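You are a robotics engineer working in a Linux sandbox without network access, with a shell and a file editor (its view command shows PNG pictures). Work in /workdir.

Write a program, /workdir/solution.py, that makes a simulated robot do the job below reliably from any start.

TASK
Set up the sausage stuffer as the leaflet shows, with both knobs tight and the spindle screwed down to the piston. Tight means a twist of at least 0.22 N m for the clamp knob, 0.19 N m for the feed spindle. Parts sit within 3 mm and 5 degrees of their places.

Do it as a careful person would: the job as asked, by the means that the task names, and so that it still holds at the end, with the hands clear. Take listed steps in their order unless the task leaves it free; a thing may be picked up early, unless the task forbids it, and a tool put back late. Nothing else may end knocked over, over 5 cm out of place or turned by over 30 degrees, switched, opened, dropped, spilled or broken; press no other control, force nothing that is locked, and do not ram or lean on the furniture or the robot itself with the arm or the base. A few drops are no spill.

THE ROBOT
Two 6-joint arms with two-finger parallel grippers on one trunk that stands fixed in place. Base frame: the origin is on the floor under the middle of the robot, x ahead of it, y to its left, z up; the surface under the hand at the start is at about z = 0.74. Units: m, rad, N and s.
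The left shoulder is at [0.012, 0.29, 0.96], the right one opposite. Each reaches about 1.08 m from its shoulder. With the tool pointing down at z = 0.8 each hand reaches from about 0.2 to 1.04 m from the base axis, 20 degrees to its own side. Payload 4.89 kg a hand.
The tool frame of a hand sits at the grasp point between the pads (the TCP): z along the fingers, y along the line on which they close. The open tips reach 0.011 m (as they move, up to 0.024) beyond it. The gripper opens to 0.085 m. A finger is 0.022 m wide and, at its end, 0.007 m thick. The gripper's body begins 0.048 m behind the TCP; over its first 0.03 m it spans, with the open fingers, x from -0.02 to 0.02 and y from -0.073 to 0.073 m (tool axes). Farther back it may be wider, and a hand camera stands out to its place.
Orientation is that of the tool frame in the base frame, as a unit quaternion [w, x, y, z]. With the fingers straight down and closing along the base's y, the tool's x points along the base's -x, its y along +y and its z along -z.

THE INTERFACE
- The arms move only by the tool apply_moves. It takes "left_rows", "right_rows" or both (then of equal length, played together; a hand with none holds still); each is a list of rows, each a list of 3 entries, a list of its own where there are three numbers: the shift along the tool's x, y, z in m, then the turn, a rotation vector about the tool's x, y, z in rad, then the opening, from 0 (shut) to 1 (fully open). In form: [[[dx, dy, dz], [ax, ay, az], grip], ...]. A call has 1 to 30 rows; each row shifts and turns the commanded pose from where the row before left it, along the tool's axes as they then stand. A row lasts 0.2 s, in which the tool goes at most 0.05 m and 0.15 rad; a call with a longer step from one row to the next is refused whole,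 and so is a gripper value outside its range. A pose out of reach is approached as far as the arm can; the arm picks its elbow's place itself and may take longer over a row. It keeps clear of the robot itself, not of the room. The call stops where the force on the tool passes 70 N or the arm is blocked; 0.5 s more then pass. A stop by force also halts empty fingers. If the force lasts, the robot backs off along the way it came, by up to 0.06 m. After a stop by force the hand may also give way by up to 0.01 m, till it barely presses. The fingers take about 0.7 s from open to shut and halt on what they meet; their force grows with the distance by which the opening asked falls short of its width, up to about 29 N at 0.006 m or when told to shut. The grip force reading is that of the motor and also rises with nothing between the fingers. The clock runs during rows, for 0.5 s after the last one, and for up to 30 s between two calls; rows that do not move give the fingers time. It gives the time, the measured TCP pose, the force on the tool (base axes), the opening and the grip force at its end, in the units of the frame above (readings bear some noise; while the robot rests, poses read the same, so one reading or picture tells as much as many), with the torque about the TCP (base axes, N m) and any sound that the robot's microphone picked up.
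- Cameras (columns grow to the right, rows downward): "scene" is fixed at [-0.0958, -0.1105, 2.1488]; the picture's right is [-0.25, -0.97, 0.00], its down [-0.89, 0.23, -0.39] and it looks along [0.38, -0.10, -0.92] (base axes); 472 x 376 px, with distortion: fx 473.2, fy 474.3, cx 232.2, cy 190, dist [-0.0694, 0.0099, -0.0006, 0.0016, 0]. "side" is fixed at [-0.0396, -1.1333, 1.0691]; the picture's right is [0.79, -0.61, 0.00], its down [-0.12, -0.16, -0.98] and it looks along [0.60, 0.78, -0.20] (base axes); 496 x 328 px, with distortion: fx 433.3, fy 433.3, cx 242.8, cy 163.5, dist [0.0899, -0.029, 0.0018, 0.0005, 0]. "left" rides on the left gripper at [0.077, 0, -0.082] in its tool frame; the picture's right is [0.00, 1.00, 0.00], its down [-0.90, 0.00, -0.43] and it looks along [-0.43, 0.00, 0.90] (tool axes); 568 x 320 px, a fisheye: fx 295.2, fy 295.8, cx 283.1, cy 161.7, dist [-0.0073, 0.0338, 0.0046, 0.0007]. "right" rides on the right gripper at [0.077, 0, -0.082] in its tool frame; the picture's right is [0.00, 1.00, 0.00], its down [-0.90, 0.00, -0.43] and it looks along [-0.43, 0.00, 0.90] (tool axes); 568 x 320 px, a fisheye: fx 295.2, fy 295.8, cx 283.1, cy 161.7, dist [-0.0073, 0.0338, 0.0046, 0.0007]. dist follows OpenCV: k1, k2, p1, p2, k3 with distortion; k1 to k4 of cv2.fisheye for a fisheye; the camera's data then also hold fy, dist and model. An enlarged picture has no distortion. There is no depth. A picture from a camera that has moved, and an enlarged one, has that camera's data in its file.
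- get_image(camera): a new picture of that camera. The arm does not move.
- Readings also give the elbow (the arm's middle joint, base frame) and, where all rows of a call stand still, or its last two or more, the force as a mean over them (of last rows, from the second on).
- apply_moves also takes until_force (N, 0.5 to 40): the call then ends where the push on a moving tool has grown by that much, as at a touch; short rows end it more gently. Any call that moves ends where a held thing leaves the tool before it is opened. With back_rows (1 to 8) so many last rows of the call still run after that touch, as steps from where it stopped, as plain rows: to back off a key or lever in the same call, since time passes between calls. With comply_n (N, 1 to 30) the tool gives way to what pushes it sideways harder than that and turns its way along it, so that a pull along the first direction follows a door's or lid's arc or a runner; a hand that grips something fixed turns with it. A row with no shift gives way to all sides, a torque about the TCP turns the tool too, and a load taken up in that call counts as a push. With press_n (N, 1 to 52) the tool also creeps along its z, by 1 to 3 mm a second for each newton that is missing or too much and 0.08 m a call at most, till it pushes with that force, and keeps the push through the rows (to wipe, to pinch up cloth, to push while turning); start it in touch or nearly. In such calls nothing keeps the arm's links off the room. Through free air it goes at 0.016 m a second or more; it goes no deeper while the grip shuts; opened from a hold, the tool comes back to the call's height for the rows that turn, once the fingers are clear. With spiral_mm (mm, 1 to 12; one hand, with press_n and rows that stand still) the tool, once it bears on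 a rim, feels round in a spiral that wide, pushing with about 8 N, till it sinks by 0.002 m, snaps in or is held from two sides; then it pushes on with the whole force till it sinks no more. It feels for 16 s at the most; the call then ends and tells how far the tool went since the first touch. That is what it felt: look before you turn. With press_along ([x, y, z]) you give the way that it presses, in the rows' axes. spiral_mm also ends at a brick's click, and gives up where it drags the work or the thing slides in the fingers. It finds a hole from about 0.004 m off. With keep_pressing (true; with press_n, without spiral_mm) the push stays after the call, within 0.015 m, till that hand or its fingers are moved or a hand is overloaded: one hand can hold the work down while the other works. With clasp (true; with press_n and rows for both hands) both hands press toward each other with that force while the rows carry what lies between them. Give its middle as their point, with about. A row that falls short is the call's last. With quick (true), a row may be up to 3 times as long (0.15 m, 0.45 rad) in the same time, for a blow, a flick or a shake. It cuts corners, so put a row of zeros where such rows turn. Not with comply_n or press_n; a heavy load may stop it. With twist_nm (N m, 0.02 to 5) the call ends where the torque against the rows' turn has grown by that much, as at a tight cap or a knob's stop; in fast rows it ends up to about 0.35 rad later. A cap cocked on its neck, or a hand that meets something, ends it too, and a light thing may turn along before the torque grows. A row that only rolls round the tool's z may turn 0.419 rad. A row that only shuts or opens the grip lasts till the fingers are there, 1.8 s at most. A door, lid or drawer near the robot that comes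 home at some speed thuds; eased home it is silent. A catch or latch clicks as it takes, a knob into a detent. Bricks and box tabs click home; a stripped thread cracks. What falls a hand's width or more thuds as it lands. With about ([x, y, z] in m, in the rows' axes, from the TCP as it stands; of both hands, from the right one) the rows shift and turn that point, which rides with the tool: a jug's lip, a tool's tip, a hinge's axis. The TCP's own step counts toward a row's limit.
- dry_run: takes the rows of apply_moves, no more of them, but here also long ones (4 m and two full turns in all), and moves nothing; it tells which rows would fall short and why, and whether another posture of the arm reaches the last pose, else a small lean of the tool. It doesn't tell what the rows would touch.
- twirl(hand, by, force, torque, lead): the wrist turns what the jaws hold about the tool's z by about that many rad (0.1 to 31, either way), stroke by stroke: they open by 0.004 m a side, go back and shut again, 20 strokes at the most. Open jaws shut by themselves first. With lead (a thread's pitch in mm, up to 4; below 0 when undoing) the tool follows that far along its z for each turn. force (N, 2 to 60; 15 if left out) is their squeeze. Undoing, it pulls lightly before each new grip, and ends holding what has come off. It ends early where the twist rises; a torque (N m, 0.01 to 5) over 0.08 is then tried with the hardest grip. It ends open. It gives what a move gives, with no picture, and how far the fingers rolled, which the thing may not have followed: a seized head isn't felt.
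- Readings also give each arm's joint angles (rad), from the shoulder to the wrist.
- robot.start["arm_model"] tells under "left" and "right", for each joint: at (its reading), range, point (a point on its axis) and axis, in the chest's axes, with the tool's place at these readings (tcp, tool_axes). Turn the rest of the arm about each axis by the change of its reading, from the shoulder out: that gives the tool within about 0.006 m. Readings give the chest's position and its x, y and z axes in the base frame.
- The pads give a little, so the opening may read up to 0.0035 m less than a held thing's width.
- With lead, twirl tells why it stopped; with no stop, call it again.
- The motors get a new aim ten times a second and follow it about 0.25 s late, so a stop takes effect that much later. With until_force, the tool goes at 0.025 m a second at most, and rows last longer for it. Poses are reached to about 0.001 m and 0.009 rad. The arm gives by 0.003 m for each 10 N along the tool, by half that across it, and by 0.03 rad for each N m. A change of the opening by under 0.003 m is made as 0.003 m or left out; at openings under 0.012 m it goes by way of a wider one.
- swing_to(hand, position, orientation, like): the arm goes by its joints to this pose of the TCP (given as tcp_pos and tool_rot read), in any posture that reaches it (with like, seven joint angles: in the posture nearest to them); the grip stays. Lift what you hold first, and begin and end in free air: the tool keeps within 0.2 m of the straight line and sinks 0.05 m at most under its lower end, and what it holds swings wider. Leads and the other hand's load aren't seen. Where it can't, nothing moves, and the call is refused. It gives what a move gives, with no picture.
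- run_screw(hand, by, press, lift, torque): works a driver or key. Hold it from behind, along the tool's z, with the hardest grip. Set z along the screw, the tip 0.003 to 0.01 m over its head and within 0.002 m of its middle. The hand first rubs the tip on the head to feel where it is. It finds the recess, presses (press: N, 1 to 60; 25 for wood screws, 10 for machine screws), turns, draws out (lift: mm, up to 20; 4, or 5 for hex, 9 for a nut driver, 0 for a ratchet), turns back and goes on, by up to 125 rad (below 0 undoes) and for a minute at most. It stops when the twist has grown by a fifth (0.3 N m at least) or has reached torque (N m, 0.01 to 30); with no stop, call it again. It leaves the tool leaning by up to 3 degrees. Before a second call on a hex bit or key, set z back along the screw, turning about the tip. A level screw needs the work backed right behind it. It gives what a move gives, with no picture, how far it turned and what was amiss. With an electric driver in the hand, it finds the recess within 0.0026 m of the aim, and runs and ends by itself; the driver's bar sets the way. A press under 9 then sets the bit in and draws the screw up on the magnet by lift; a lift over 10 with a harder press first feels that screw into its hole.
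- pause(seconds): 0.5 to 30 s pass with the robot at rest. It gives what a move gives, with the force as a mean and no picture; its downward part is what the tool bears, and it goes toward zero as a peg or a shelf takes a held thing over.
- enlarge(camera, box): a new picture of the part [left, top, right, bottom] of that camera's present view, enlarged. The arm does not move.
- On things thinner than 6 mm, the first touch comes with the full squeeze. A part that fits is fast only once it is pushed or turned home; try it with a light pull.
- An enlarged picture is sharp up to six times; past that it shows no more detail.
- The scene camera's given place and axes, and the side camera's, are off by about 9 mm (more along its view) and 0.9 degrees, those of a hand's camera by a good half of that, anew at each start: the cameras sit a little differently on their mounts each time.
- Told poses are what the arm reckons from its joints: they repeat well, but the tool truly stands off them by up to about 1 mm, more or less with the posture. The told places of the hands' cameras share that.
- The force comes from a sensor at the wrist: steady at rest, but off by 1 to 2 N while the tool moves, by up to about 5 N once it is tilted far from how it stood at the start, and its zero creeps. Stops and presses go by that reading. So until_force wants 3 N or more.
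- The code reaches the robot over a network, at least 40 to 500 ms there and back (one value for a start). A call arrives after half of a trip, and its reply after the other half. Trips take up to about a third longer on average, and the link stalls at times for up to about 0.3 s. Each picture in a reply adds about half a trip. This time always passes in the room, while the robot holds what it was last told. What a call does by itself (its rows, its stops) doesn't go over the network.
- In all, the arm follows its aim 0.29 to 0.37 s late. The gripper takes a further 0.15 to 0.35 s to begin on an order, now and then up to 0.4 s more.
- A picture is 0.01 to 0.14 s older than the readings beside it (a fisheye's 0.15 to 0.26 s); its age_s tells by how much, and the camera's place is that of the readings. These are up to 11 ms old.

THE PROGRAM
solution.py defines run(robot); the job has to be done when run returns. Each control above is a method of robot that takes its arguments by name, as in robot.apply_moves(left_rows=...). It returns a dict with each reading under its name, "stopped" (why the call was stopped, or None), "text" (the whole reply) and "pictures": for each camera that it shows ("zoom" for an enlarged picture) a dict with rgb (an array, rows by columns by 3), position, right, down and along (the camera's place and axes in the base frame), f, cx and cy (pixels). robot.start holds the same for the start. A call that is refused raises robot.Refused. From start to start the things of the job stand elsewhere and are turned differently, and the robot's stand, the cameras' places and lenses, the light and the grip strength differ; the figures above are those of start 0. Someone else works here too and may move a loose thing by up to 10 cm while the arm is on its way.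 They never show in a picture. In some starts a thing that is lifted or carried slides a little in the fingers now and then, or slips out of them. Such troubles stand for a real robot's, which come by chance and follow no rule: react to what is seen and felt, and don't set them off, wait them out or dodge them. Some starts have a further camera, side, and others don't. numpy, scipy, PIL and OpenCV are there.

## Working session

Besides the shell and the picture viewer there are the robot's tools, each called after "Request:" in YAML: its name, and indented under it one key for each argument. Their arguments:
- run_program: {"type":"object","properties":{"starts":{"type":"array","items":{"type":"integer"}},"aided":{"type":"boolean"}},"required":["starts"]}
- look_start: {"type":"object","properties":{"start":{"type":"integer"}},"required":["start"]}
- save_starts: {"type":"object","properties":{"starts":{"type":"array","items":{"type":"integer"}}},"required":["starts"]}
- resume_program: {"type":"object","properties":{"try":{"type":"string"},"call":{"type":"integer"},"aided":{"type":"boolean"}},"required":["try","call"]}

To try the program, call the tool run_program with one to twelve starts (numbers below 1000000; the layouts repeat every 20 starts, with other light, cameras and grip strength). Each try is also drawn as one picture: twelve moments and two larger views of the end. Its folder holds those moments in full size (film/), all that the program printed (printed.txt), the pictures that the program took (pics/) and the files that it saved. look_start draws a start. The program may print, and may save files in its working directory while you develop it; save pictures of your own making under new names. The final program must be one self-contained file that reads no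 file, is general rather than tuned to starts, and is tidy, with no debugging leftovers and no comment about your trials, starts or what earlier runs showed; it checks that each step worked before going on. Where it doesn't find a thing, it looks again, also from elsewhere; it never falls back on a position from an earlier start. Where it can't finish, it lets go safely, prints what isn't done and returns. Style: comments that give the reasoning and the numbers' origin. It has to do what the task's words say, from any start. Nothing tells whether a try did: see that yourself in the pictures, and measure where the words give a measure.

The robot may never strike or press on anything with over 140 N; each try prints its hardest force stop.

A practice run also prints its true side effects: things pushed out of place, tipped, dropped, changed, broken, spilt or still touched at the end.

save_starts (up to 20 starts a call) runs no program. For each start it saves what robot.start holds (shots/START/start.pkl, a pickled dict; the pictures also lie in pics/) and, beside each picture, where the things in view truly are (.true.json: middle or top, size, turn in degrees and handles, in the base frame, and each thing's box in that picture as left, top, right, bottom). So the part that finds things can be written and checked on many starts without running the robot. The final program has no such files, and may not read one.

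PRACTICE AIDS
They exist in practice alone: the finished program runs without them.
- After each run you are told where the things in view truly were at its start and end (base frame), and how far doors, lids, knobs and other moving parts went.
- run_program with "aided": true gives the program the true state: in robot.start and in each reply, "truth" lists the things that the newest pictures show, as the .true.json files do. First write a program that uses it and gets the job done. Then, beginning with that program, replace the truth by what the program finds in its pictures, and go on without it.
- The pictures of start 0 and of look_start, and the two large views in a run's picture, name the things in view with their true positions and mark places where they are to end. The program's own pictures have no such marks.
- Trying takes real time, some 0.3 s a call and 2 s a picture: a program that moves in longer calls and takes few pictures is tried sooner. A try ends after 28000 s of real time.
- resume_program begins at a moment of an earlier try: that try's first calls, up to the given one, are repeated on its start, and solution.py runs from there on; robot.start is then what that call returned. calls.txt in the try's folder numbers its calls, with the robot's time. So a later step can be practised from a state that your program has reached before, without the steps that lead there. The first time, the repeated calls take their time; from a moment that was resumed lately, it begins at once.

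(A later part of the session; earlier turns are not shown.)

```bash
cd /workdir && cat src/i_place.py src/j_screw.py src/k_run.py
```

```text
# ----------------------------------------------------------------------------
# Putting parts in their places
# ----------------------------------------------------------------------------

def spun(T, count):
    return [T @ turn(EZ * 2 * math.pi * k / count) for k in range(count)]


# Where a part belongs in the frame's axes, with all its equivalent turns; how far above that it first meets its
# counterpart; and the push (N) at which it counts as down. For a screw this is where its thread begins.
Seat = namedtuple("Seat", "poses entry push")
BARREL_FOOT, MEAT_TOP, BRIDGE_TOP = 0.052, 0.124, 0.176
SEATS = {
    "horn": Seat(spun(frame_from((0, (SLOT_Y + 1.8) * MM, 0.036), -EY, EX), 4), 0.035, 6),
    "barrel": Seat(spun(shift(z=BARREL_FOOT), 18), 0.008, 7),
    "piston": Seat(spun(shift(z=MEAT_TOP), 18), 0.028, 8),
    "bridge": Seat(spun(shift(z=SHOULDER * MM), 2), 0.026, 6),
    "spindle": Seat(spun(shift(z=BRIDGE_TOP - 0.003), 18), 0.004, 4),
}
KNOB_SEATS = [Seat(spun(shift(x=side * POST_X * MM, z=STUD_TOP * MM - 0.0052), 16), 0.0052, 4) for side in (1, -1)]

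# Sideways offsets at which a part that does not go in is tried next.
PROBES = [np.zeros(3)] + [r * MM * level(a) for r in (1, 2) for a in (90, 270, 0, 180)]


class Fitter(Picker):
    def sight_frame(self, hand):
        """Fits the frame anew, after searching for it if it has been moved. The parts on it go with it."""
        before = self.frame.T
        view = hand.shoot(self.frame.middle, 0.13, self.frame)
        T, share = fit(self.frame.shape, before, [view], (0.004, 0.004, 0.001, 0.002, 0.002, 0.03), 0.004)
        if share > 0.5:
            self.frame.T = T
        else:
            self.search(hand, self.frame)
        for thing in self.fitted:
            thing.T = self.frame.T @ inv(before) @ thing.T
        if share <= 0.5:
            raise Failed("the frame is not where it was")

    def base_for(self, thing):
        """The pose in whose axes a part's seat is given. The spindle's nut shares the bridge's 0.9 mm of play."""
        if thing is self.spindle:
            return moved(self.frame.T, (self.bridge.T - self.frame.T)[:3, 3] * (1, 1, 0))
        return self.frame.T

    def work_place(self):
        """Where the frame is to stand: where it is, if a hand reaches over each screw with 10 mm to spare.

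        Otherwise it is nearer to the robot, by less than the 5 cm that anything may be shifted, and clear of the board.
        """
        tops = [seat.poses[0] @ SCREW_GRASPS["knob"][0].local for seat in KNOB_SEATS]
        tops.append(SEATS["spindle"].poses[0] @ SCREW_GRASPS["spindle"][0].local)
        nearer = [moved(self.frame.T, step * level(a)) for step in (0.03, 0.044) for a in (150, 210, 180)]
        board = apply(self.board.T, self.board.points)
        for T in [self.frame.T] + [T for T in nearer if Thing("work space", T).clearance(board, 0.01) > 0.004]:
            tools = [tool_down((T @ top)[:3, 3] + (0.01, 0, 0.025), math.pi) for top in tops]
            if all(any(hand.posture(tool) is not None for hand in self.hands) for tool in tools):
                break
        return T

    def set_up_frame(self):
        """Sets aside what lies in the work space, and slides the frame there if need be."""
        if self.space.T is None:
            self.space.T = self.work_place()
        for thing in self.parts:
            if self.space.clearance(apply(thing.T, thing.points), 0.01) < 0.005:
                self.set_aside(thing)
        if gap_between(self.frame.T, self.space.T)[0] > 0.01:
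            hand = self.seize(self.frame, lambda _, grasp: grasp.local[2, 2] < -0.99)
            if hand is None:
                raise Failed("no hand finds a hold on the frame")
            try:
                # It takes about 18 N to slide, under which arm and pads give by 6 mm.
                step = (self.space.T - self.frame.T)[:3, 3] * (1, 1, 0)
                hand.move(moved(hand.T, step + 0.006 * unit(step)), speed=0.004, rest=2, until_force=30)
            finally:
                hand.let_go()
            self.frame.T = upright((*self.frame.T[:2, 3], TABLE_Z), yaw_of(self.frame.T))
            self.sight_frame(hand)
            if gap_between(self.frame.T, self.space.T)[0] > 0.01:
                raise Failed("the frame has not come nearer")

    def insert(self, thing, seat):
        """Fetches a part and lowers it into its seat by feel; where it meets a rim it is lifted and tried aside.

        Returns the hand, which still holds it, and the upward force that it read while the part hung free.
        """
        targets = [self.frame.T @ T for T in seat.poses]
        hand = self.bring(thing, targets)
        seatings = self.seatings(hand, thing, hand.grasp, targets)
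        if not seatings:
            raise Failed(f"the {thing.kind} cannot be set in its place as it is held")
        target = inv(self.frame.T) @ seatings[0]

        def goal(height, offset=0):
            return self.base_for(thing) @ moved(target, offset + height * EZ) @ inv(hand.hold)

        def height():
            return (inv(self.frame.T) @ hand.T @ hand.hold)[2, 3] - target[2, 3]

        thing.fallen = False
        hand.travel([goal(seat.entry + 0.012)])
        hanging = hand.force[2]
        for offset in PROBES:
            hand.measure_hold()
            self.sight_frame(hand)
            if thing is self.spindle:
                self.check(hand, self.bridge, 0.003)
            hand.settle(goal(seat.entry + 0.0025, offset), hand.hold[:3, 3])
            hand.move(goal(max(seat.entry - 0.005, 0.002), offset), speed=0.0007, rest=0, until_force=4)
            if not hand.stopped:
                # The aim lies well below the seat, since arm and pads give by up to 5 mm under the push.
                hand.move(goal(-0.009, offset), speed=0.002, rest=0, until_force=seat.push)
            hand.measure_hold()
            if hand.stopped and height() < 0.0015:
                return hand, hanging
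            hand.move(moved(hand.T, (seat.entry + 0.012 - height()) * EZ), speed=0.005, rest=2)
        raise Failed(f"the {thing.kind} does not go into its place")

    def confirm(self, hand, thing, place):
        """Looks at a part that has been let go, and in doubt from other sides too: the task allows 3 mm and 5 degrees."""
        views, lookouts = [], self.lookouts(hand, thing, 0.13)
        for number in range(3):
            if number:
                hand.aim_gap(MAX_GAP)
                hand.travel(lookouts)
            self.sight_frame(hand)
            views = self.check(hand, thing, 0.004, views)
            miss = inv(self.frame.T @ place) @ thing.T
            if views and np.linalg.norm(miss[:3, 3]) < 0.003 and angle_between(miss[:3, 2], EZ) < 5 * DEG:
                return
        raise Failed(f"the {thing.kind} is not seen in its place")

    def fit_part(self, thing):
        seat = SEATS[thing.kind]
        hand, _ = self.insert(thing, seat)
        hand.let_go()
        self.confirm(hand, thing, seat.poses[0])
        self.fitted.append(thing)


# ----------------------------------------------------------------------------
# Screwing
# ----------------------------------------------------------------------------

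# The thread's pitch; the turn after which the part offers the same grasp again; how far the fingers rise to pass
# over its handle; the height of its foot when it is home; the twist (N m) that the task calls tight; and the twist
# aimed at. That is several times the reading's noise (0.015) more, but short of what makes the pads slip on a knob
# (0.5) or the frame slide round under the spindle (0.33).
Thread = namedtuple("Thread", "pitch period lift home tight aim")
THREADS = {"knob": Thread(0.00125, 45 * DEG, 0.0, BRIDGE_TOP, 0.22, 0.34),
           "spindle": Thread(0.004, 180 * DEG, 0.021, MEAT_TOP + 0.032, 0.19, 0.245)}
ROLL_LIMIT = 2.95       # rad; the last joint ends at 3.05


class Screwer(Fitter):
    def screw_rows(self, hand, angle, pace):
        """Rows that turn the held screw in about its own axis and follow its lead."""
        count = max(1, math.ceil(abs(angle) / pace))
        step = shift(z=-THREADS[hand.held.kind].pitch * angle / count / (2 * math.pi)) @ turn(-EZ * angle / count)
        return [hand.row(hand.hold @ step @ inv(hand.hold))] * count

    def stroke(self, hand, pace):
        """Turns till the wrist is at its end. Returns whether the screw began to resist before that."""
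        hand.play(self.screw_rows(hand, ROLL_LIMIT - hand.roll, pace) + [hand.row()], twist_nm=0.1)
        return bool(hand.stopped)

    def start_thread(self, thing, seat):
        """Sets a screw on its thread and gives it a first, slow stroke. Returns the hand, which still holds it."""
        hand, hanging = self.insert(thing, seat)
        hand.move(moved(hand.T, -MM * EZ), rest=0)
        first = hand.roll
        cocked = self.stroke(hand, ROW_TURN)
        if not cocked:
            # Pulled with 4 N more than its weight, a screw whose thread has not taken just comes up.
            low = hand.T
            hand.move(moved(low, 0.007 * EZ), speed=0.0007, rest=0, until_force=float(np.clip(hand.force[2] - hanging + 4, 4, 12)))
            if hand.stopped and hand.T[2, 3] < low[2, 3] + 0.004:
                self.fitted.append(thing)
                return hand
        hand.play(self.screw_rows(hand, first - hand.roll, ROW_TURN) + [hand.row()])
        raise Failed(f"the thread of the {thing.kind} has not taken")

    def regrip(self, hand, thing, axis):
        """Lets go, turns the wrist back and grips again, square on the thread's axis. Returns the torque's zero."""
        thread = THREADS[thing.kind]
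        if hand.held:
            T, hand.held = hand.T @ hand.hold, None
            thing.T = upright((*axis[:2], T[2, 3]), yaw_of(T))
            hand.set_gap(hand.width + 0.014)
        back = thread.period * math.floor((hand.roll + ROLL_LIMIT) / thread.period)
        count = max(1, math.ceil(back / ROW_ROLL))
        hand.play([hand.row(shift(z=-thread.lift))] + [hand.row(turn(-EZ * back / count))] * count + [hand.row()] * 2)
        zero = hand.torque[2]
        if thing is self.spindle:
            self.sight_spindle(hand)
        grasp = min(SCREW_GRASPS[thing.kind], key=lambda g: gap_between(hand.T, thing.T @ g.local)[1])
        hand.move(thing.T @ grasp.local, speed=0.01, rest=1)
        zero = (zero + hand.torque[2]) / 2
        hand.set_gap(0)
        hand.held, hand.hold = thing, inv(grasp.local)
        return zero

    def sight_spindle(self, hand):
        """Fits its height and the turn of its handle, on which the fingers must not land; its axis is known."""
        spindle = self.spindle
        view = hand.shoot(spindle.middle, spindle.radius + 0.01)
        T, share = fit(SPINDLE_FROM_ABOVE, spindle.T, [view], (0.001, 0.001, 0.002, 0.002, 0.002, 0.2), 0.004)
        if share > 0.4:
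            spindle.T = upright((*spindle.T[:2, 3], T[2, 3]), yaw_of(T))

    def tighten(self, hand, thread, zero):
        """Goes on in small steps till the twist, read at rest, is what is aimed at; it grows by 1.5 N m a rad.

        A call that is stopped by twist_nm would not do here, since the wrist then springs back and undoes a little.
        """
        twists = [0.0]
        while len(twists) < 25 and hand.roll < ROLL_LIMIT:
            hand.play(self.screw_rows(hand, 0.03 if twists[-1] > 0.12 else 0.06, ROW_TURN) + [hand.row()] * 2)
            twists.append(hand.torque[2] - zero)
            # Where it is tight enough but grows no more, something is slipping and further turning does no good.
            if min(twists[-2:]) > thread.aim or sum(twist > thread.tight + 0.03 for twist in twists) > 8:
                return True
        return False

    def screw_home(self, hand, thing, seat):
        thread = THREADS[thing.kind]
        if hand.held is None:
            # After a failed try the hand comes back from wherever it is.
            self.park(self.other(hand))
            hand.aim_gap(hand.width + FINGER_ROOM)
            hand.travel(thing.T @ grasp.local @ shift(z=-0.04) for grasp in SCREW_GRASPS[thing.kind])
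            self.sight_frame(hand)
        axis = (self.base_for(thing) @ seat.poses[0])[:3, 3]
        for _ in range(20):
            self.regrip(hand, thing, axis)
            # Within 3 mm of home the pace is slow, so that the stop overshoots by only 0.1 rad.
            near = thing.T[2, 3] - self.frame.T[2, 3] < thread.home + 0.002 + thread.pitch / 2
            if self.stroke(hand, 0.08 if near else ROW_ROLL) and self.tighten(hand, thread, self.regrip(hand, thing, axis)):
                hand.let_go()
                return self.confirm(hand, thing, shift(*seat.poses[0][:2, 3], thread.home))
        raise Failed(f"the {thing.kind} does not come tight")


# ----------------------------------------------------------------------------
# The job
# ----------------------------------------------------------------------------

class Job(Screwer):
    def attempt(self, step, *arguments):
        """Tries a step up to six times. Every other time the hands are emptied and the table is looked over first."""
        for number in range(6):
            try:
                if number and number % 2 == 0:
                    self.empty_hands()
                    self.survey()
                return step(*arguments)
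            except (Failed, self.robot.Refused) as failure:
                print(f"Try {number + 1}: {failure}.")
        raise Failed("six tries have failed")

    def empty_hands(self):
        for hand in self.hands:
            if hand.held in self.fitted:
                hand.let_go()
            elif hand.held:
                self.put_down(hand, hand.position)

    def prepare(self):
        self.attempt(self.survey)
        for hand in self.hands:
            self.attempt(self.calibrate, hand)
        self.refine_survey()

    def screw(self, thing, seat):
        self.attempt(self.screw_home, self.attempt(self.start_thread, thing, seat), thing, seat)

    def inspect(self):
        """A last look at the parts, in case later work has knocked one off.

        They now shade each other, so a quarter of an outline counts as seen; the piston lies too deep even for that.
        """
        hand = min(self.hands, key=lambda hand: np.linalg.norm(hand.position - self.frame.middle))
        for thing in (self.horn, self.barrel, self.bridge, *self.knobs):
            lookouts = self.lookouts(hand, thing, 0.2)
            for number in range(3):
                if number:
                    hand.travel(lookouts)
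                if thing.fit([hand.shoot(thing.middle, thing.radius + 0.025, thing)], 0.003)[1] > 0.25:
                    break
            else:
                raise Failed(f"the {thing.kind} is no longer in its place")

    def steps(self):
        """The leaflet's order. Horn and barrel share a panel; the horn goes first, while there is room for the hand."""
        steps = [("finding the parts", self.prepare), ("setting up the frame", functools.partial(self.attempt, self.set_up_frame))]
        for thing in (self.horn, self.barrel, self.piston, self.bridge):
            steps.append((f"fitting the {thing.kind}", functools.partial(self.attempt, self.fit_part, thing)))
        for name, thing, seat in zip(("first knob", "second knob", "spindle"), (*self.knobs, self.spindle),
                                     (*KNOB_SEATS, SEATS["spindle"])):
            steps.append((f"screwing the {name} tight", functools.partial(self.screw, thing, seat)))
        return steps + [("checking the result", self.inspect)]

    def withdraw(self):
        """Sets down what the hands still hold, and takes them away from the table."""
        for action in (self.empty_hands, *(functools.partial(self.park, hand) for hand in self.hands)):
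            try:
                action()
            except (Failed, self.robot.Refused) as failure:
                print(f"While withdrawing: {failure}.")


def run(robot):
    job = Job(robot)
    steps = job.steps()
    for number, (_, step) in enumerate(steps):
        try:
            step()
        except (Failed, robot.Refused) as failure:
            print(f"Giving up, since {failure}. Not done: {', '.join(name for name, _ in steps[number:])}.")
            break
    job.withdraw()
```

```bash
cd /workdir && cat dev/rec.py dev/m_all.py dev/hold_eval.py dev/mk_resume.sh dev/ff.sh dev/lc.sh; cat /tmp/c.py; ls runs | tail -20; df -h /workdir | tail -1
```

```text
# ---- development only ----
import pickle as _pk, sys as _sys, time as _time, os as _os
def fmt(T): return np.round(np.r_[T[:3,3]*1000,rotvec(T)/DEG],2).tolist()
class Rec:
    """Logs all calls to log.txt"""
    def __init__(s, robot, start=None):
        s.r=robot; s.start=start or robot.start; s.Refused=robot.Refused; s.n=0; s.f=open('log.txt','w'); s.truth={}; s.t=0
        s.learn(robot.start)
        global REC; REC=s
    def learn(s,r):
        l=r.get('truth') or []
        for n in {t['name'] for t in l}: s.truth[n]=[t for t in l if t['name']==n]
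    def note(s,*a):
        print('   #',*a,file=s.f,flush=True)
    def __getattr__(s,name):
        fn=getattr(s.r,name)
        def call(**k):
            s.n+=1
            d=' '.join(f"{a}={len(b) if a.endswith('rows') and not isinstance(b,int) else (np.round(b,3).tolist() if isinstance(b,(list,float)) else b)}" for a,b in k.items())
            try: r=fn(**k)
            except Exception as e:
                print(s.n,name,d,'REFUSED',e,file=s.f,flush=True); raise
            side='left' if 'left_rows' in k or k.get('hand')=='left' else 'right'
            o=''
            if 't' in r:
                s.t=r['t']
                o=f"t={r['t']} p={r[side+'_tcp_pos']} F={r.get(side+'_mean force',r[side+'_contact_force'])} M={r[side+'_torque']} gap={r[side+'_finger_gap']} g={r[side+'_grasp_force']} q6={r[side+'_joint angles'][-1]}".replace(', ',',')
            ex=[l for l in r['text'].split('\n') if l and not l.startswith(('left_','right_','t:','chest','left joints allow','right joints allow','every row')) and 'times; it has' not in l]
            if name not in('dry_run','enlarge') or ex: print(s.n,name.replace('apply_moves','mv'),d,o,('STOP '+str(r['stopped'])) if r['stopped'] else '',' | '.join(ex),file=s.f,flush=True)
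            s.learn(r)
            return r
        return call
    def true(s,kind):
        return [t for n,l in s.truth.items() if kind in n for t in l]
_fit=fit; _fitn=[0]
def _overlay(view,shape,T,label):
    im=np.clip(view.rgb*([115,135,150] if view.rgb.max()<20 else 1),0,255).astype(np.uint8).copy()
    p,n,o,off,st=view.edges(shape,T,0.001)
    if len(p):
        for q,a,s in zip(view.project(apply(T,p)),off,st):
            cv2.circle(im,tuple(int(round(x*8)) for x in q),8,(0,255,0) if s>8 and abs(a)<2 else (255,0,255),-1,cv2.LINE_AA,3)
    cv2.putText(im,label,(3,18),0,0.6,(255,255,0),2)
    return im
_depth=[0]
def _logfit(shape,T,T2,share,views):
    f=_sys._getframe(2); names=[]
    while f is not None and len(names)<6: names.append(f.f_code.co_name); f=f.f_back
    if 'find' not in names:
        who=[n for n in names if n not in('<genexpr>','fit','<listcomp>')][0]
        REC.note(f'fit {REC.n}',who,round(share,2),'d',fmt(inv(T)@T2))
        _os.makedirs('ov',exist_ok=True)
        cv2.imwrite(f'ov/{REC.n:03d}_{who}.jpg',_overlay(views[0],shape,T2,f'{REC.n} {who} {share:.2f}')[...,::-1])
def fit(shape,T,views,*a,**k):
    T2,share=_fit(shape,T,views,*a,**k)
    if not _depth[0]: _logfit(shape,T,T2,share,views)
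    return T2,share
_best_fit=best_fit
def best_fit(shape,guesses,views,*a):
    guesses=list(guesses); _depth[0]+=1
    try: T2,share=_best_fit(shape,guesses,views,*a)
    finally: _depth[0]-=1
    _logfit(shape,guesses[0],T2,share,views)
    return T2,share
def checkpoint(W,name,extra=None):
    r=REC.pause(seconds=0.5)
    for h in W.hands: h.read(r)
    st=dict(n=REC.n,start=REC.start,T=[t.T for t in W.things],table=W.table.corners/MM,extra=extra,space=W.space.T,fallen=[t.fallen for t in W.things],fitted=[W.things.index(t) for t in W.fitted],
        hands=[dict(fix=h.fix,table_colour=h.table_colour,grip=h.grip,hold=h.hold,width=h.width,held=W.things.index(h.held) if h.held else None) for h in W.hands])
    _pk.dump(st,open(f'ck_{name}.pkl','wb')); REC.note('CHECKPOINT',name,REC.n)
def restore(robot,path):
    st=_pk.load(open(path,'rb')); R=Rec(robot,st['start']); R.n=st['n']; W=Job(R)
    W.table=Solid(st['table']); W.fitted=[W.things[i] for i in st.get('fitted',[])]
    for t,T in zip(W.things,st['T']): t.T=T
    W.space.T=st.get('space',W.frame.T)
    for t,f in zip(W.things,st.get('fallen',[])): t.fallen=f
    for h,d in zip(W.hands,st['hands']):
        h.__dict__.update(d); h.held=None if d['held'] is None else W.things[d['held']]; h.read(robot.start)
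    return W,st['extra']
_view=Hand.view
def _logged_view(s,picture):
    v=_view(s,picture)
    with open('views.pkl','ab') as f:
        _pk.dump(dict(n=REC.n,key=(tuple(np.round(picture['position'],4)),round(picture['cx'],1),round(picture['cy'],1)),told=v.told,fix=s.fix,tc=s.table_colour,T=s.T,gap=s.gap,hold=s.hold,side=s.side,things=[t.T for t in s.things],truth=dict(REC.truth)),f)
    return v
Hand.view=_logged_view

_steps=Job.steps
def _logged_steps(W):
    def wrap_(k,name,step):
        def go():
            REC.note('STEP',name); step(); checkpoint(W,str(k))
        return go
    return [(name,wrap_(k,name,step)) for k,(name,step) in enumerate(_steps(W))]
Job.steps=_logged_steps
_print=print
def print(*a,**k):
    if 'file' not in k: REC.note('PRINT',*a); _print(REC.n,*a)
    else: _print(*a,**k)
_run=run
def run(robot):
    _run(Rec(robot))
exec(open('/workdir/dev/tools.py').read())
import time
IDX={'horn':5,'barrel':2,'piston':4,'bridge':3,'spindle':6}
def cases(kind,runs=('027','028')):
    out=[]
    for d in sorted(sum((glob.glob(f'/workdir/runs/{p}_*') for p in runs),[])):
        m=None; step=''
        for l in open(d+'/log.txt'):
            if 'STEP' in l: step=l
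            if 'measure_hold' in l and kind in step:
                n=int(l.split()[2]); m=m or _metas(d); mm=m[n]
                if mm['file'] is None: continue
                out+=[] if out and out[-1][1]==n else [(d.split('/')[-1],n,mm,step,float(l.split()[4]))]
    return out
def prep(kind,mm,step):
    i=IDX.get(kind) or (7 if 'first' in step else 8)
    v=sceneview(mm,[i]); return v
def true_c(kind,mm):
    T=mm['T']@mm['hold']; c=apply(T,_TH.setdefault(kind,None).centre if _TH.get(kind) else Thing(kind).centre)
    l=truth_of(mm,kind)
    l=[t for t in l if 'centre' in t]
    if not l: return None,None
    t=min(l,key=lambda t:np.linalg.norm(t['centre']-c)); return np.array(t['centre']),t.get('tilt',0)
def freedom_of(kind,hold,y=0.002):
    f=np.r_[0.004,y,0.004,0.02,0.1,0.02]
    if kind in('horn','spindle'): f[3+np.abs(hold[:3,2]).argmax()]=0.15
    return f
def shape_of(kind,hold): return SPINDLE_FROM_ABOVE if kind=='spindle' and hold[2,2]<-0.8 else SHAPES[kind]
SL=[np.eye(4),shift(z=0.004),shift(x=0.004),shift(x=-0.004),turn(EY*8*DEG),turn(-EY*8*DEG)]
if __name__=='__main__':
    kind=sys.argv[1]; th=Thing(kind); rows=[]
    for run,n,mm,step,sh in cases(kind):
        v=prep(kind,mm,step); hold=mm['hold']; sp=placed(shape_of(kind,hold),hold); tc,tilt=true_c(kind,mm)
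        if tc is None: continue
        o=[]
        for y,gs in((0.002,SL[:1]),(0.002,SL),(0.0007,SL)):
            T,s=best_fit(sp,[mm['T']@g for g in gs],[v],freedom_of(kind,hold,y),0.004)
            P=T@hold if s>0.5 else mm['T']@hold
            e=(apply(P,th.centre)-tc)/MM; o.append((s,*(mm['T'][:3,:3].T@e),angle_between(P[:3,2],EZ)/DEG-tilt))
        rows.append(o); o=np.array(o)
        if np.abs(o[:,1:4]).max()>2.2 or o[:,0].min()<0.5 and kind not in('knob','spindle','piston') or np.ptp(o[:,1:4],axis=0).max()>1: print(run,n,' | '.join(' '.join(f'{x:.2f}' if i==0 else f'{x:.1f}' for i,x in enumerate(r)) for r in o))
    a=np.array(rows); print(kind,len(a)); print('mean',np.median(a,0).round(2).tolist()); print('mad',np.median(np.abs(a-np.median(a,0)),0).round(2).tolist())
#!/bin/bash
# mk_resume.sh RUN ck first last 'extra python'
sed '/^_run=run/,$d' /workdir/dev/m_all.py > /tmp/m_res.py
cat >> /tmp/m_res.py <<F
def run(robot):
    W,_=restore(robot,'/workdir/runs/$1/ck_$2.pkl')
    for h in W.hands: h.grip=min(1,h.gap/MAX_GAP+0.002) if h.held is None else 0
    $5
    for name,step in W.steps()[$3:$4+1]:
        try: step()
        except Failed as e: print('NOT DONE',name); break
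    W.withdraw()
F
cd /workdir; ./b.sh /tmp/m_res.py
#!/bin/bash
# ff.sh mode seed starts... (split over two processes)
export OMP_NUM_THREADS=1 OPENBLAS_NUM_THREADS=1
m=$1; s=$2; shift 2; a=(); b=(); i=0
for k in "$@"; do if (( i++ % 2 )); then a+=($k); else b+=($k); fi; done
python3 /workdir/dev/fake.py $m $s ${a[@]} > /tmp/f1.txt 2>&1 &
python3 /workdir/dev/fake.py $m $s ${b[@]} > /tmp/f2.txt 2>&1; wait
cat /tmp/f1.txt /tmp/f2.txt | sort -n | cut -c1-420
#!/bin/bash
# lc.sh run from_call to_call : compact log by call number
d=$(ls -d /workdir/runs/$1* | tail -1)
awk -v a=$2 -v b=$3 '{n=($1=="#")?last:$1; last=n} n>=a&&n<=b' $d/log.txt | sed -e 's/STOP stopped in row \([0-9]*\) ([a-z]* hand): the force on the tool changed.*/TOUCH \1/' -e 's/_rows//' -e 's/ t=[0-9.]*//' -e 's/ g=[0-9.]*//' | cut -c1-${W:-150}
exec(open('/workdir/dev/tools.py').read())
rng=np.random.default_rng(0); shape=SHAPES['frame']; res={}
def joint(T,views,reach): return fit(shape,upright((*T[:2,3],TABLE_Z),yaw_of(T)),views,(0.02,0.02,1e-4,0.002,0.002,0.1),reach,camera_freedom=(0.008,)*3+(0.012,)*3)
W=(0.02,0.02,0.01,0.02,0.02,0.1)
def old(T0,views): return joint(fit(shape,T0,views[:1],W,0.012)[0],views,0.015)
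def wide(T0,views):
    T=fit(shape,T0,views[:1],W,0.012)[0]
    T,s=joint(T,views,0.035); return joint(T,views,0.008)
def lin(T0,views):
    T=best_fit(shape,variants('frame',T0),views[:1],W,0.02)[0]
    seen=[fit(shape,T,[v],W,0.025)[0] for v in views]
    A=np.vstack([np.hstack([-v.T[:3,:3],np.eye(3)[:,:2]]) for v in views])
    x=np.linalg.lstsq(A,np.concatenate([S[:3,3]-TABLE_Z*EZ for S in seen]),rcond=None)[0]
    fx=views[0].fix@pose(x[:3])
    for v in views: v.fix=fx
    return joint(upright((*x[3:],0),yaw_of(T)),views,0.008)
for d in sorted(glob.glob('/workdir/runs/030_*'))+sorted(glob.glob('/workdir/runs/027_*'))[:4]:
    m=_metas(d); st=pickle.load(open(d+'/ck_0.pkl','rb')); ks=sorted(m)
    ns=sorted({int(l.split()[2]) for l in open(d+'/log.txt') if ' calibrate ' in l})
    for n in (ns[0],ns[-1]):
        four=ks[ks.index(n)-3:ks.index(n)+1]; h=st['hands'][m[n]['side']=='right']
        for trial in range(2):
            err=np.eye(4) if trial==0 else h['fix']@twist(np.r_[rng.normal(0,0.010,3),rng.normal(0,0.01,3)])
            T0=moved(st['T'][0],np.r_[rng.normal(0,0.01,2),0])@turn(EZ*rng.normal(0,0.04))
            for f in (old,wide,lin):
                views=[loadview(m[k]) for k in four]
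                for v in views: v.fix=err
                T,s=f(T0,views); e=np.linalg.norm((views[0].fix-h['fix'])[:3,3])/MM
                res.setdefault(f.__name__,[]).append((s,e))
for k,x in res.items(): x=np.array(x); print(k,len(x),'fail',(x[:,0]<0.5).sum(),'passed but wrong',x[(x[:,0]>=0.5)&(x[:,1]>1.5)].round(2).tolist(),'min good share',x[x[:,1]<1.5,0].min().round(2),'med err',np.median(x[:,1]).round(2))
028_start29
028_start31
028_start32
028_start34
028_start35
028_start36
029_start23
030_start31
030_start40
030_start41
030_start42
030_start43
030_start44
030_start45
030_start46
030_start47
030_start48
030_start49
030_start53
031_start40
/dev/vda        252G  5.3G   76G   7% /
```

```bash
cd /workdir && cat dev/tools.py dev/ed.py dev/ov.py && cat dev/fake.py | head -120
```

```text
import sys,glob,pickle,json,os
_src=''.join(open(f).read() for f in sorted(glob.glob('/workdir/src/*.py')))
open('/tmp/lib.py','w').write(_src)
exec(compile(_src,'/tmp/lib.py','exec'))
from PIL import Image, ImageDraw
from scipy.optimize import least_squares
np.set_printoptions(precision=3,suppress=True,linewidth=170)
def overlay(view,items,reach=0.001,zoom=1,label=''):
    im=np.clip(view.rgb*([115,135,150] if view.rgb.max()<20 else 1),0,255).astype(np.uint8).copy()
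    if zoom!=1: im=cv2.resize(im,None,fx=zoom,fy=zoom,interpolation=cv2.INTER_CUBIC)
    for shape,T in items:
        p,n,o,off,st=view.edges(shape,T,reach)
        if len(p)==0: continue
        for q,a,s in zip(view.project(apply(T,p)),off,st):
            c=(0,255,0) if s>8 and abs(a)<1.5 else (255,0,255)
            cv2.circle(im,tuple(int(round(((x+0.5)*zoom-0.5)*8)) for x in q),8,c,-1,cv2.LINE_AA,3)
    cv2.putText(im,str(label),(3,18),0,0.6,(255,255,0),2)
    return im
def sheet(ims,out='/tmp/a.png',cols=3,s=None):
    ims=[Image.fromarray(i) for i in ims]
    if s: ims=[i.resize((s,int(s*i.height/i.width)),Image.LANCZOS) for i in ims]
    w=max(i.width for i in ims);h=max(i.height for i in ims)
    W=Image.new('RGB',(w*min(cols,len(ims)),h*((len(ims)+cols-1)//cols)))
    for k,i in enumerate(ims): W.paste(i,((k%cols)*w,(k//cols)*h))
    W.save(out)
def ortho(view,T,x,y,res):
    xs=np.arange(x[0],x[1],res); ys=np.arange(y[1],y[0],-res)
    X,Y=np.meshgrid(xs,ys); P=apply(T,np.stack([X,Y,X*0],-1).reshape(-1,3)*MM)
    im=np.clip(view.colours(view.project(P).reshape(len(ys),len(xs),2)),0,255).astype(np.uint8)
    return im
def fitdims(make,dims,free,poses,groups,reach=(3,2,1.2,0.8,0.8),posefree=(1,1,1,0,0,1),cams=None):
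    """groups: list of (pose index, view). cams: list of lists of views sharing a fix."""
    dims=dict(dims); poses=list(poses); pf=np.array(posefree,bool); cams=cams or []
    for rc in reach:
        shape=make(**dims); obs=[]
        for pi,v in groups:
            p,n,o,off,st=v.edges(shape,poses[pi],rc*MM); k=st>8
            obs.append((pi,v,o[k],v.project(apply(poses[pi],p[k]))+n[k]*off[k,None]))
        fx0=[c[0].fix for c in cams]; cache={}
        def unpack(x):
            d=dict(dims); d.update({k:dims[k]+x[i] for i,k in enumerate(free)}); i=len(free); P=[]
            for T in poses:
                t=np.zeros(6); t[pf]=x[i:i+pf.sum()]; i+=pf.sum(); P.append(T@twist(t*[MM,MM,MM,.01,.01,.01]))
            for c,f0 in zip(cams,fx0):
                f=f0@twist(x[i:i+6]*[MM,MM,MM,.003,.003,.003]); i+=6
                for v in c: v.fix=f
            return d,P
        def res(x):
            d,P=unpack(x); key=tuple(d.values())
            if key not in cache: cache[key]=make(**d)
            sh=cache[key]; out=[]
            for pi,v,o,t in obs:
                for j in np.unique(o):
                    fl=v.project(apply(P[pi],sh[j].corners)); lp=fl[cv2.convexHull(fl.astype(np.float32),returnPoints=False).ravel()]
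                    sd=np.roll(lp,-1,0)-lp; ok=np.linalg.norm(sd,axis=1)>0.05; nn=unit(sd[ok][:,::-1]*(1,-1))
                    out.append((t[o==j]@nn.T-(lp[ok]*nn).sum(1)).max(1))
            return np.r_[np.concatenate(out),x*0.02]
        n=len(free)+pf.sum()*len(poses)+6*len(cams)
        def jac(x):
            r0=res(x); return np.column_stack([(res(x+0.05*e)-r0)/0.05 for e in np.eye(n)])
        r=least_squares(res,np.zeros(n),jac,loss='cauchy',f_scale=max(0.5,rc*0.6),max_nfev=4)
        dims,poses=unpack(r.x)
    print('median res',np.median(np.abs(r.fun)),'n',len(r.fun)); print({k:round(float(v),2) for k,v in dims.items()})
    return dims,poses
def show(T): return np.r_[T[:3,3]*1000,rotvec(T)/DEG]

def tablecol(pics):
    X,Y=np.meshgrid(np.linspace(.45,.95,50),np.linspace(-.55,.45,100)); P=np.stack([X,Y,X*0+.74],-1).reshape(-1,3); c=[]
    for v in map(View,pics):
        px=v.project(P); px=px[v.holds(px)]; c.append(v.colours(px[None])[0])
    return np.median(np.vstack(c),0)
def truepose(t):
    return np.array(t['centre'])
KINDS=("frame", "board", "barrel", "bridge", "piston", "horn", "spindle", "knob", "knob", "leaflet")
def metas(run):
    d=sorted(glob.glob(f'/workdir/runs/{run}*'))[-1]; out={}; files={}
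    for f in sorted(glob.glob(d+'/pics/*zoom.json')):
        j=json.load(open(f)); files.setdefault((tuple(np.round(j['position'],4)),round(j['cx'],1),round(j['cy'],1)),[]).append(f)
    with open(d+'/views.pkl','rb') as f:
        while True:
            try: m=pickle.load(f)
            except EOFError: break
            l=files.get(m['key'],[]); m['file']=l.pop(0) if l else None; out[m['n']]=m
    return out
def loadview(m):
    d=json.load(open(m['file'])); d['rgb']=np.array(Image.open(m['file'][:-4]+'png').convert('RGB'))
    return View(d,m['told'],m['fix'],[(hand_shape(round(m['gap']/MM))[0][:-1],m['T'])],m['tc'])
def runviews(run,ck='0'):
    """all views of a run, with the calibrated fix and normalised colours"""
    d=sorted(glob.glob(f'/workdir/runs/{run}*'))[-1]
    m=metas(run); st=pickle.load(open(f'{d}/ck_{ck}.pkl','rb')); H=dict(zip(('left','right'),st['hands'])); vs={}
    for k in sorted(m):
        if m[k]['file'] is None: continue
        mm=dict(m[k]); h=H[mm['side']]
        if (mm['tc']==1).all(): mm['tc']=h['table_colour']
        mm['fix']=h['fix']; vs[k]=loadview(mm); vs[k].k=k; vs[k].meta=mm
    return vs,st
def truth_of(m,name):
    l=[t for n,v in m['truth'].items() if name in n for t in v]
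    return l
def holdviews(kind,runs):
    """(run, n, meta, view with hiders, hold after) of all measure_hold pictures of a kind"""
    out=[]
    for d in sorted(sum((glob.glob(f'/workdir/runs/{p}*') for p in runs),[])):
        run=d.split('/')[-1]; m=None; step=''
        for l in open(d+'/log.txt'):
            if 'STEP' in l: step=l
            if 'measure_hold' in l and kind in step:
                n=int(l.split()[2]); m=m or _metas(d)
                out.append((run,n,m[n]))
    return out
def _metas(d):
    out={}; files={}
    for f in sorted(glob.glob(d+'/pics/*zoom.json')):
        j=json.load(open(f)); files.setdefault((tuple(np.round(j['position'],4)),round(j['cx'],1),round(j['cy'],1)),[]).append(f)
    with open(d+'/views.pkl','rb') as f:
        while True:
            try: m=pickle.load(f)
            except EOFError: break
            l=files.get(m['key'],[]); m['file']=l.pop(0) if l else None; out[m['n']]=m
    return out
_TH={}
def sceneview(mm,skip):
    v=loadview(mm)
    for i,(k,T) in enumerate(zip(KINDS,mm['things'])):
        if i in skip or T is None: continue
        t=_TH.setdefault(k,None) or _TH.__setitem__(k,Thing(k)) or _TH[k]
        if np.linalg.norm(apply(T,t.centre)-mm['T'][:3,3])<t.radius+0.15: v.hiders.append((HIDING.get(k,t.shape),T))
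    return v
def sub(path, old, new):
    path='/workdir/src/'+path
    s=open(path).read()
    assert s.count(old)==1, (path, old, s.count(old))
    open(path,'w').write(s.replace(old,new))
"""ov.py run:n,n,n ... -> /tmp/a.png"""
import sys,glob
from PIL import Image
fs=[]
for a in sys.argv[1:]:
    r,ns=a.split(':')
    for n in ns.split(','): fs+=sorted(glob.glob(f'/workdir/runs/{r}/ov/{int(n):03d}_*'))[-1:]
S=400; ims=[Image.open(f) for f in fs]; ims=[i.resize((int(i.width*S/max(i.size)),int(i.height*S/max(i.size))),Image.LANCZOS) for i in ims]
c=min(4,len(ims)); W=Image.new('RGB',(S*c,S*((len(ims)+c-1)//c)))
for k,i in enumerate(ims): W.paste(i,(k%c*S,k//c*S))
W.save('/tmp/a.png')
"""Kinematic stand-in: tests planning only (no pictures, no contact)."""
exec(open('/workdir/dev/tools.py').read())
import time,traceback
class Fake:
    class Refused(Exception): pass
    def __init__(s,start):
        s.start=start; s.state=dict(start); s.arms={k:Arm(s,k) for k in('left','right')}; s.width={}; s.n=0; s.W=None; s.least=1
    def dry_run(s,**k): return {'text':''}
    def apply_moves(s,left_rows=None,right_rows=None,**o):
        side='left' if left_rows else 'right'; a=s.arms[side]; s.n+=1
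        for d,r,g in left_rows or right_rows:
            assert np.linalg.norm(d)<=0.0501 and (np.linalg.norm(r)<=0.1501 or np.linalg.norm(r[:2])<1e-3),(d,r)
            a.T=a.T@pose(d)@turn(r); q=a.joints.solve(a.T,a.q); assert q is not None and (q>a.joints.low-.021).all() and (q<a.joints.high+.021).all(),'unreachable row'; a.q=q
        full=np.zeros(7); full[a.joints.used]=a.q
        s.state.update({f'{side}_tcp_pos':a.T[:3,3].tolist(),f'{side}_tool_rot':np.roll(Rotation.from_matrix(a.T[:3,:3]).as_quat(),1),
            f'{side}_joint angles':full,f'{side}_finger_gap':g*MAX_GAP if g>0 else s.width[side],'stopped':'touch' if o.get('until_force')==4 else None})
        return s.state
_take=Hand.take
def take(h,thing,g): h.robot.width[h.side]=g.width; h.robot.log.append(f'{h.side[0]}:{thing.kind}'); _take(h,thing,g)
Hand.take=take
Hand.measure_hold=lambda h:1.0
_lg=Hand.let_go
def let_go(h):
    t=h.held; _lg(h)
    if not any(o.held is t for o in h.robot.W.hands):
        low=apply(t.T,t.points)[:,2].min()
        if low<TABLE_Z: t.T=moved(t.T,EZ*(TABLE_Z-low)); h.robot.log.append('down')
Hand.let_go=let_go
class FJob(Job):
    def check(s,hand,thing,reach,earlier=()): return [1]
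    def search(s,*a): pass
    def survey(s): pass
    def sight_frame(s,h): pass
    def place(s,thing,seat):
        targets=[s.frame.T@T for T in seat.poses]; hand=s.bring(thing,targets)
        t=s.seatings(hand,thing,hand.grasp,targets)
        if not t: raise Failed('no seating')
        g=t[0]@inv(hand.hold); hand.travel([moved(g,EZ*(seat.entry+0.012))]); hand.move(g)
        if thing.kind in THREADS:
            hand.play(s.screw_rows(hand,ROLL_LIMIT-hand.roll,ROW_TURN))
            hand.move(moved(hand.T,EZ*(TABLE_Z+THREADS[thing.kind].home-(hand.T@hand.hold)[2,3])))
        hand.let_go(); s.fitted.append(thing)
def layout(k):
    f=sorted(glob.glob(f'/workdir/runs/*_start{k}/ck_0.pkl'))
    f=[x for x in f if '/024' in x or '/02'>x[13:16] or True][-1]
    st=pickle.load(open(f,'rb')); R=Fake(st['start']); W=FJob(R); R.W=W; R.log=[]
    W.table=Solid(pickle.load(open('/workdir/dev/tables.pkl','rb')).get(k,st['table']))
    for t,T in zip(W.things,st['T']): t.T=T
    for t in W.parts:
        t.T=moved(t.T,EZ*(TABLE_Z-apply(t.T,t.points)[:,2].min()))
        while W.board.clearance(apply(t.T,t.points),0.01)<0: t.T=moved(t.T,EZ*0.0005)
    for h in W.hands: h.move(tool_down((*h.position[:2],SURVEY_HEIGHT),math.pi))
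    return W
def shove(W,t,rng,fall):
    for _ in range(300):
        T=upright(np.r_[t.middle[:2]+rng.uniform(-.08,.08,2),TABLE_Z],rng.uniform(-np.pi,np.pi) if fall else 0)
        if t.kind=='knob' and fall: v=variants('fallen knob',T); T=v[rng.choice([1,4+rng.integers(12),16+rng.integers(12),28+rng.integers(3)])]
        elif t.kind=='bridge' and fall: T=variants('fallen bridge',T)[rng.choice([2,3,4])]
        else:
            R=pose(axes=t.T[:3,:3]); R=T@R; T=moved(R,np.r_[T[:2,3]-apply(R,t.centre)[:2],TABLE_Z-apply(R,t.points)[:,2].min()])
        p=apply(T,t.points)
        if all(o.clearance(p,0.01)>(0.001 if fall else 0.008) for o in W.things if o is not t) and W.table.distance(p.mean(0)[None])[0]<0.01:
            t.T=T; t.fallen=fall; return
def job(k,seed=None,fall=False,verbose=False):
    W=layout(k); rng=np.random.default_rng(seed); t0=time.time(); out=[]
    steps=[(W.horn,SEATS['horn']),(W.barrel,SEATS['barrel']),(W.piston,SEATS['piston']),(W.bridge,SEATS['bridge']),*zip(W.knobs,KNOB_SEATS),(W.spindle,SEATS['spindle'])]
    W.set_up_frame(); out+=W.robot.log
    for t,seat in steps:
        if seed is not None: shove(W,t,rng,fall)
        n=len(W.robot.log); T0=t.T; t1=time.time()
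        try: W.place(t,seat); ok=True
        except Failed as e:
            ok=False; out.append(f'FAIL[{t.kind} at {np.round(apply(T0,t.centre),3)} tilt {angle_between(T0[:3,2],EZ)/DEG:.0f} fr {np.round(apply(inv(W.frame.T)@T0,t.centre)[:2],3)}: {e}]')
            if verbose: traceback.print_exc(); return W
            for h in W.hands: h.held=None; h.aim_gap(MAX_GAP); h.play([h.row()])
            t.T=W.frame.T@seat.poses[0]; W.fitted.append(t)
        l=W.robot.log[n:]
        if len(l)>(2 if t is W.spindle else 1) or time.time()-t1>15: out.append(','.join(l)+(f'<{angle_between(T0[:3,2],EZ)/DEG:.0f}>' if t.kind in('knob','bridge') else '')+f'({time.time()-t1:.0f}s)')
    for h in W.hands: W.park(h)
    print(k,seed,f'{time.time()-t0:.0f}s',' '.join(out),flush=True)
if __name__=='__main__':
    mode=sys.argv[1]
    for k in map(int,sys.argv[3:]):
        try: job(k,None if mode=='n' else int(sys.argv[2])*100+k,mode=='f')
        except Exception as e: print(k,'CRASH',repr(e),traceback.format_exc().splitlines()[-5:])
```

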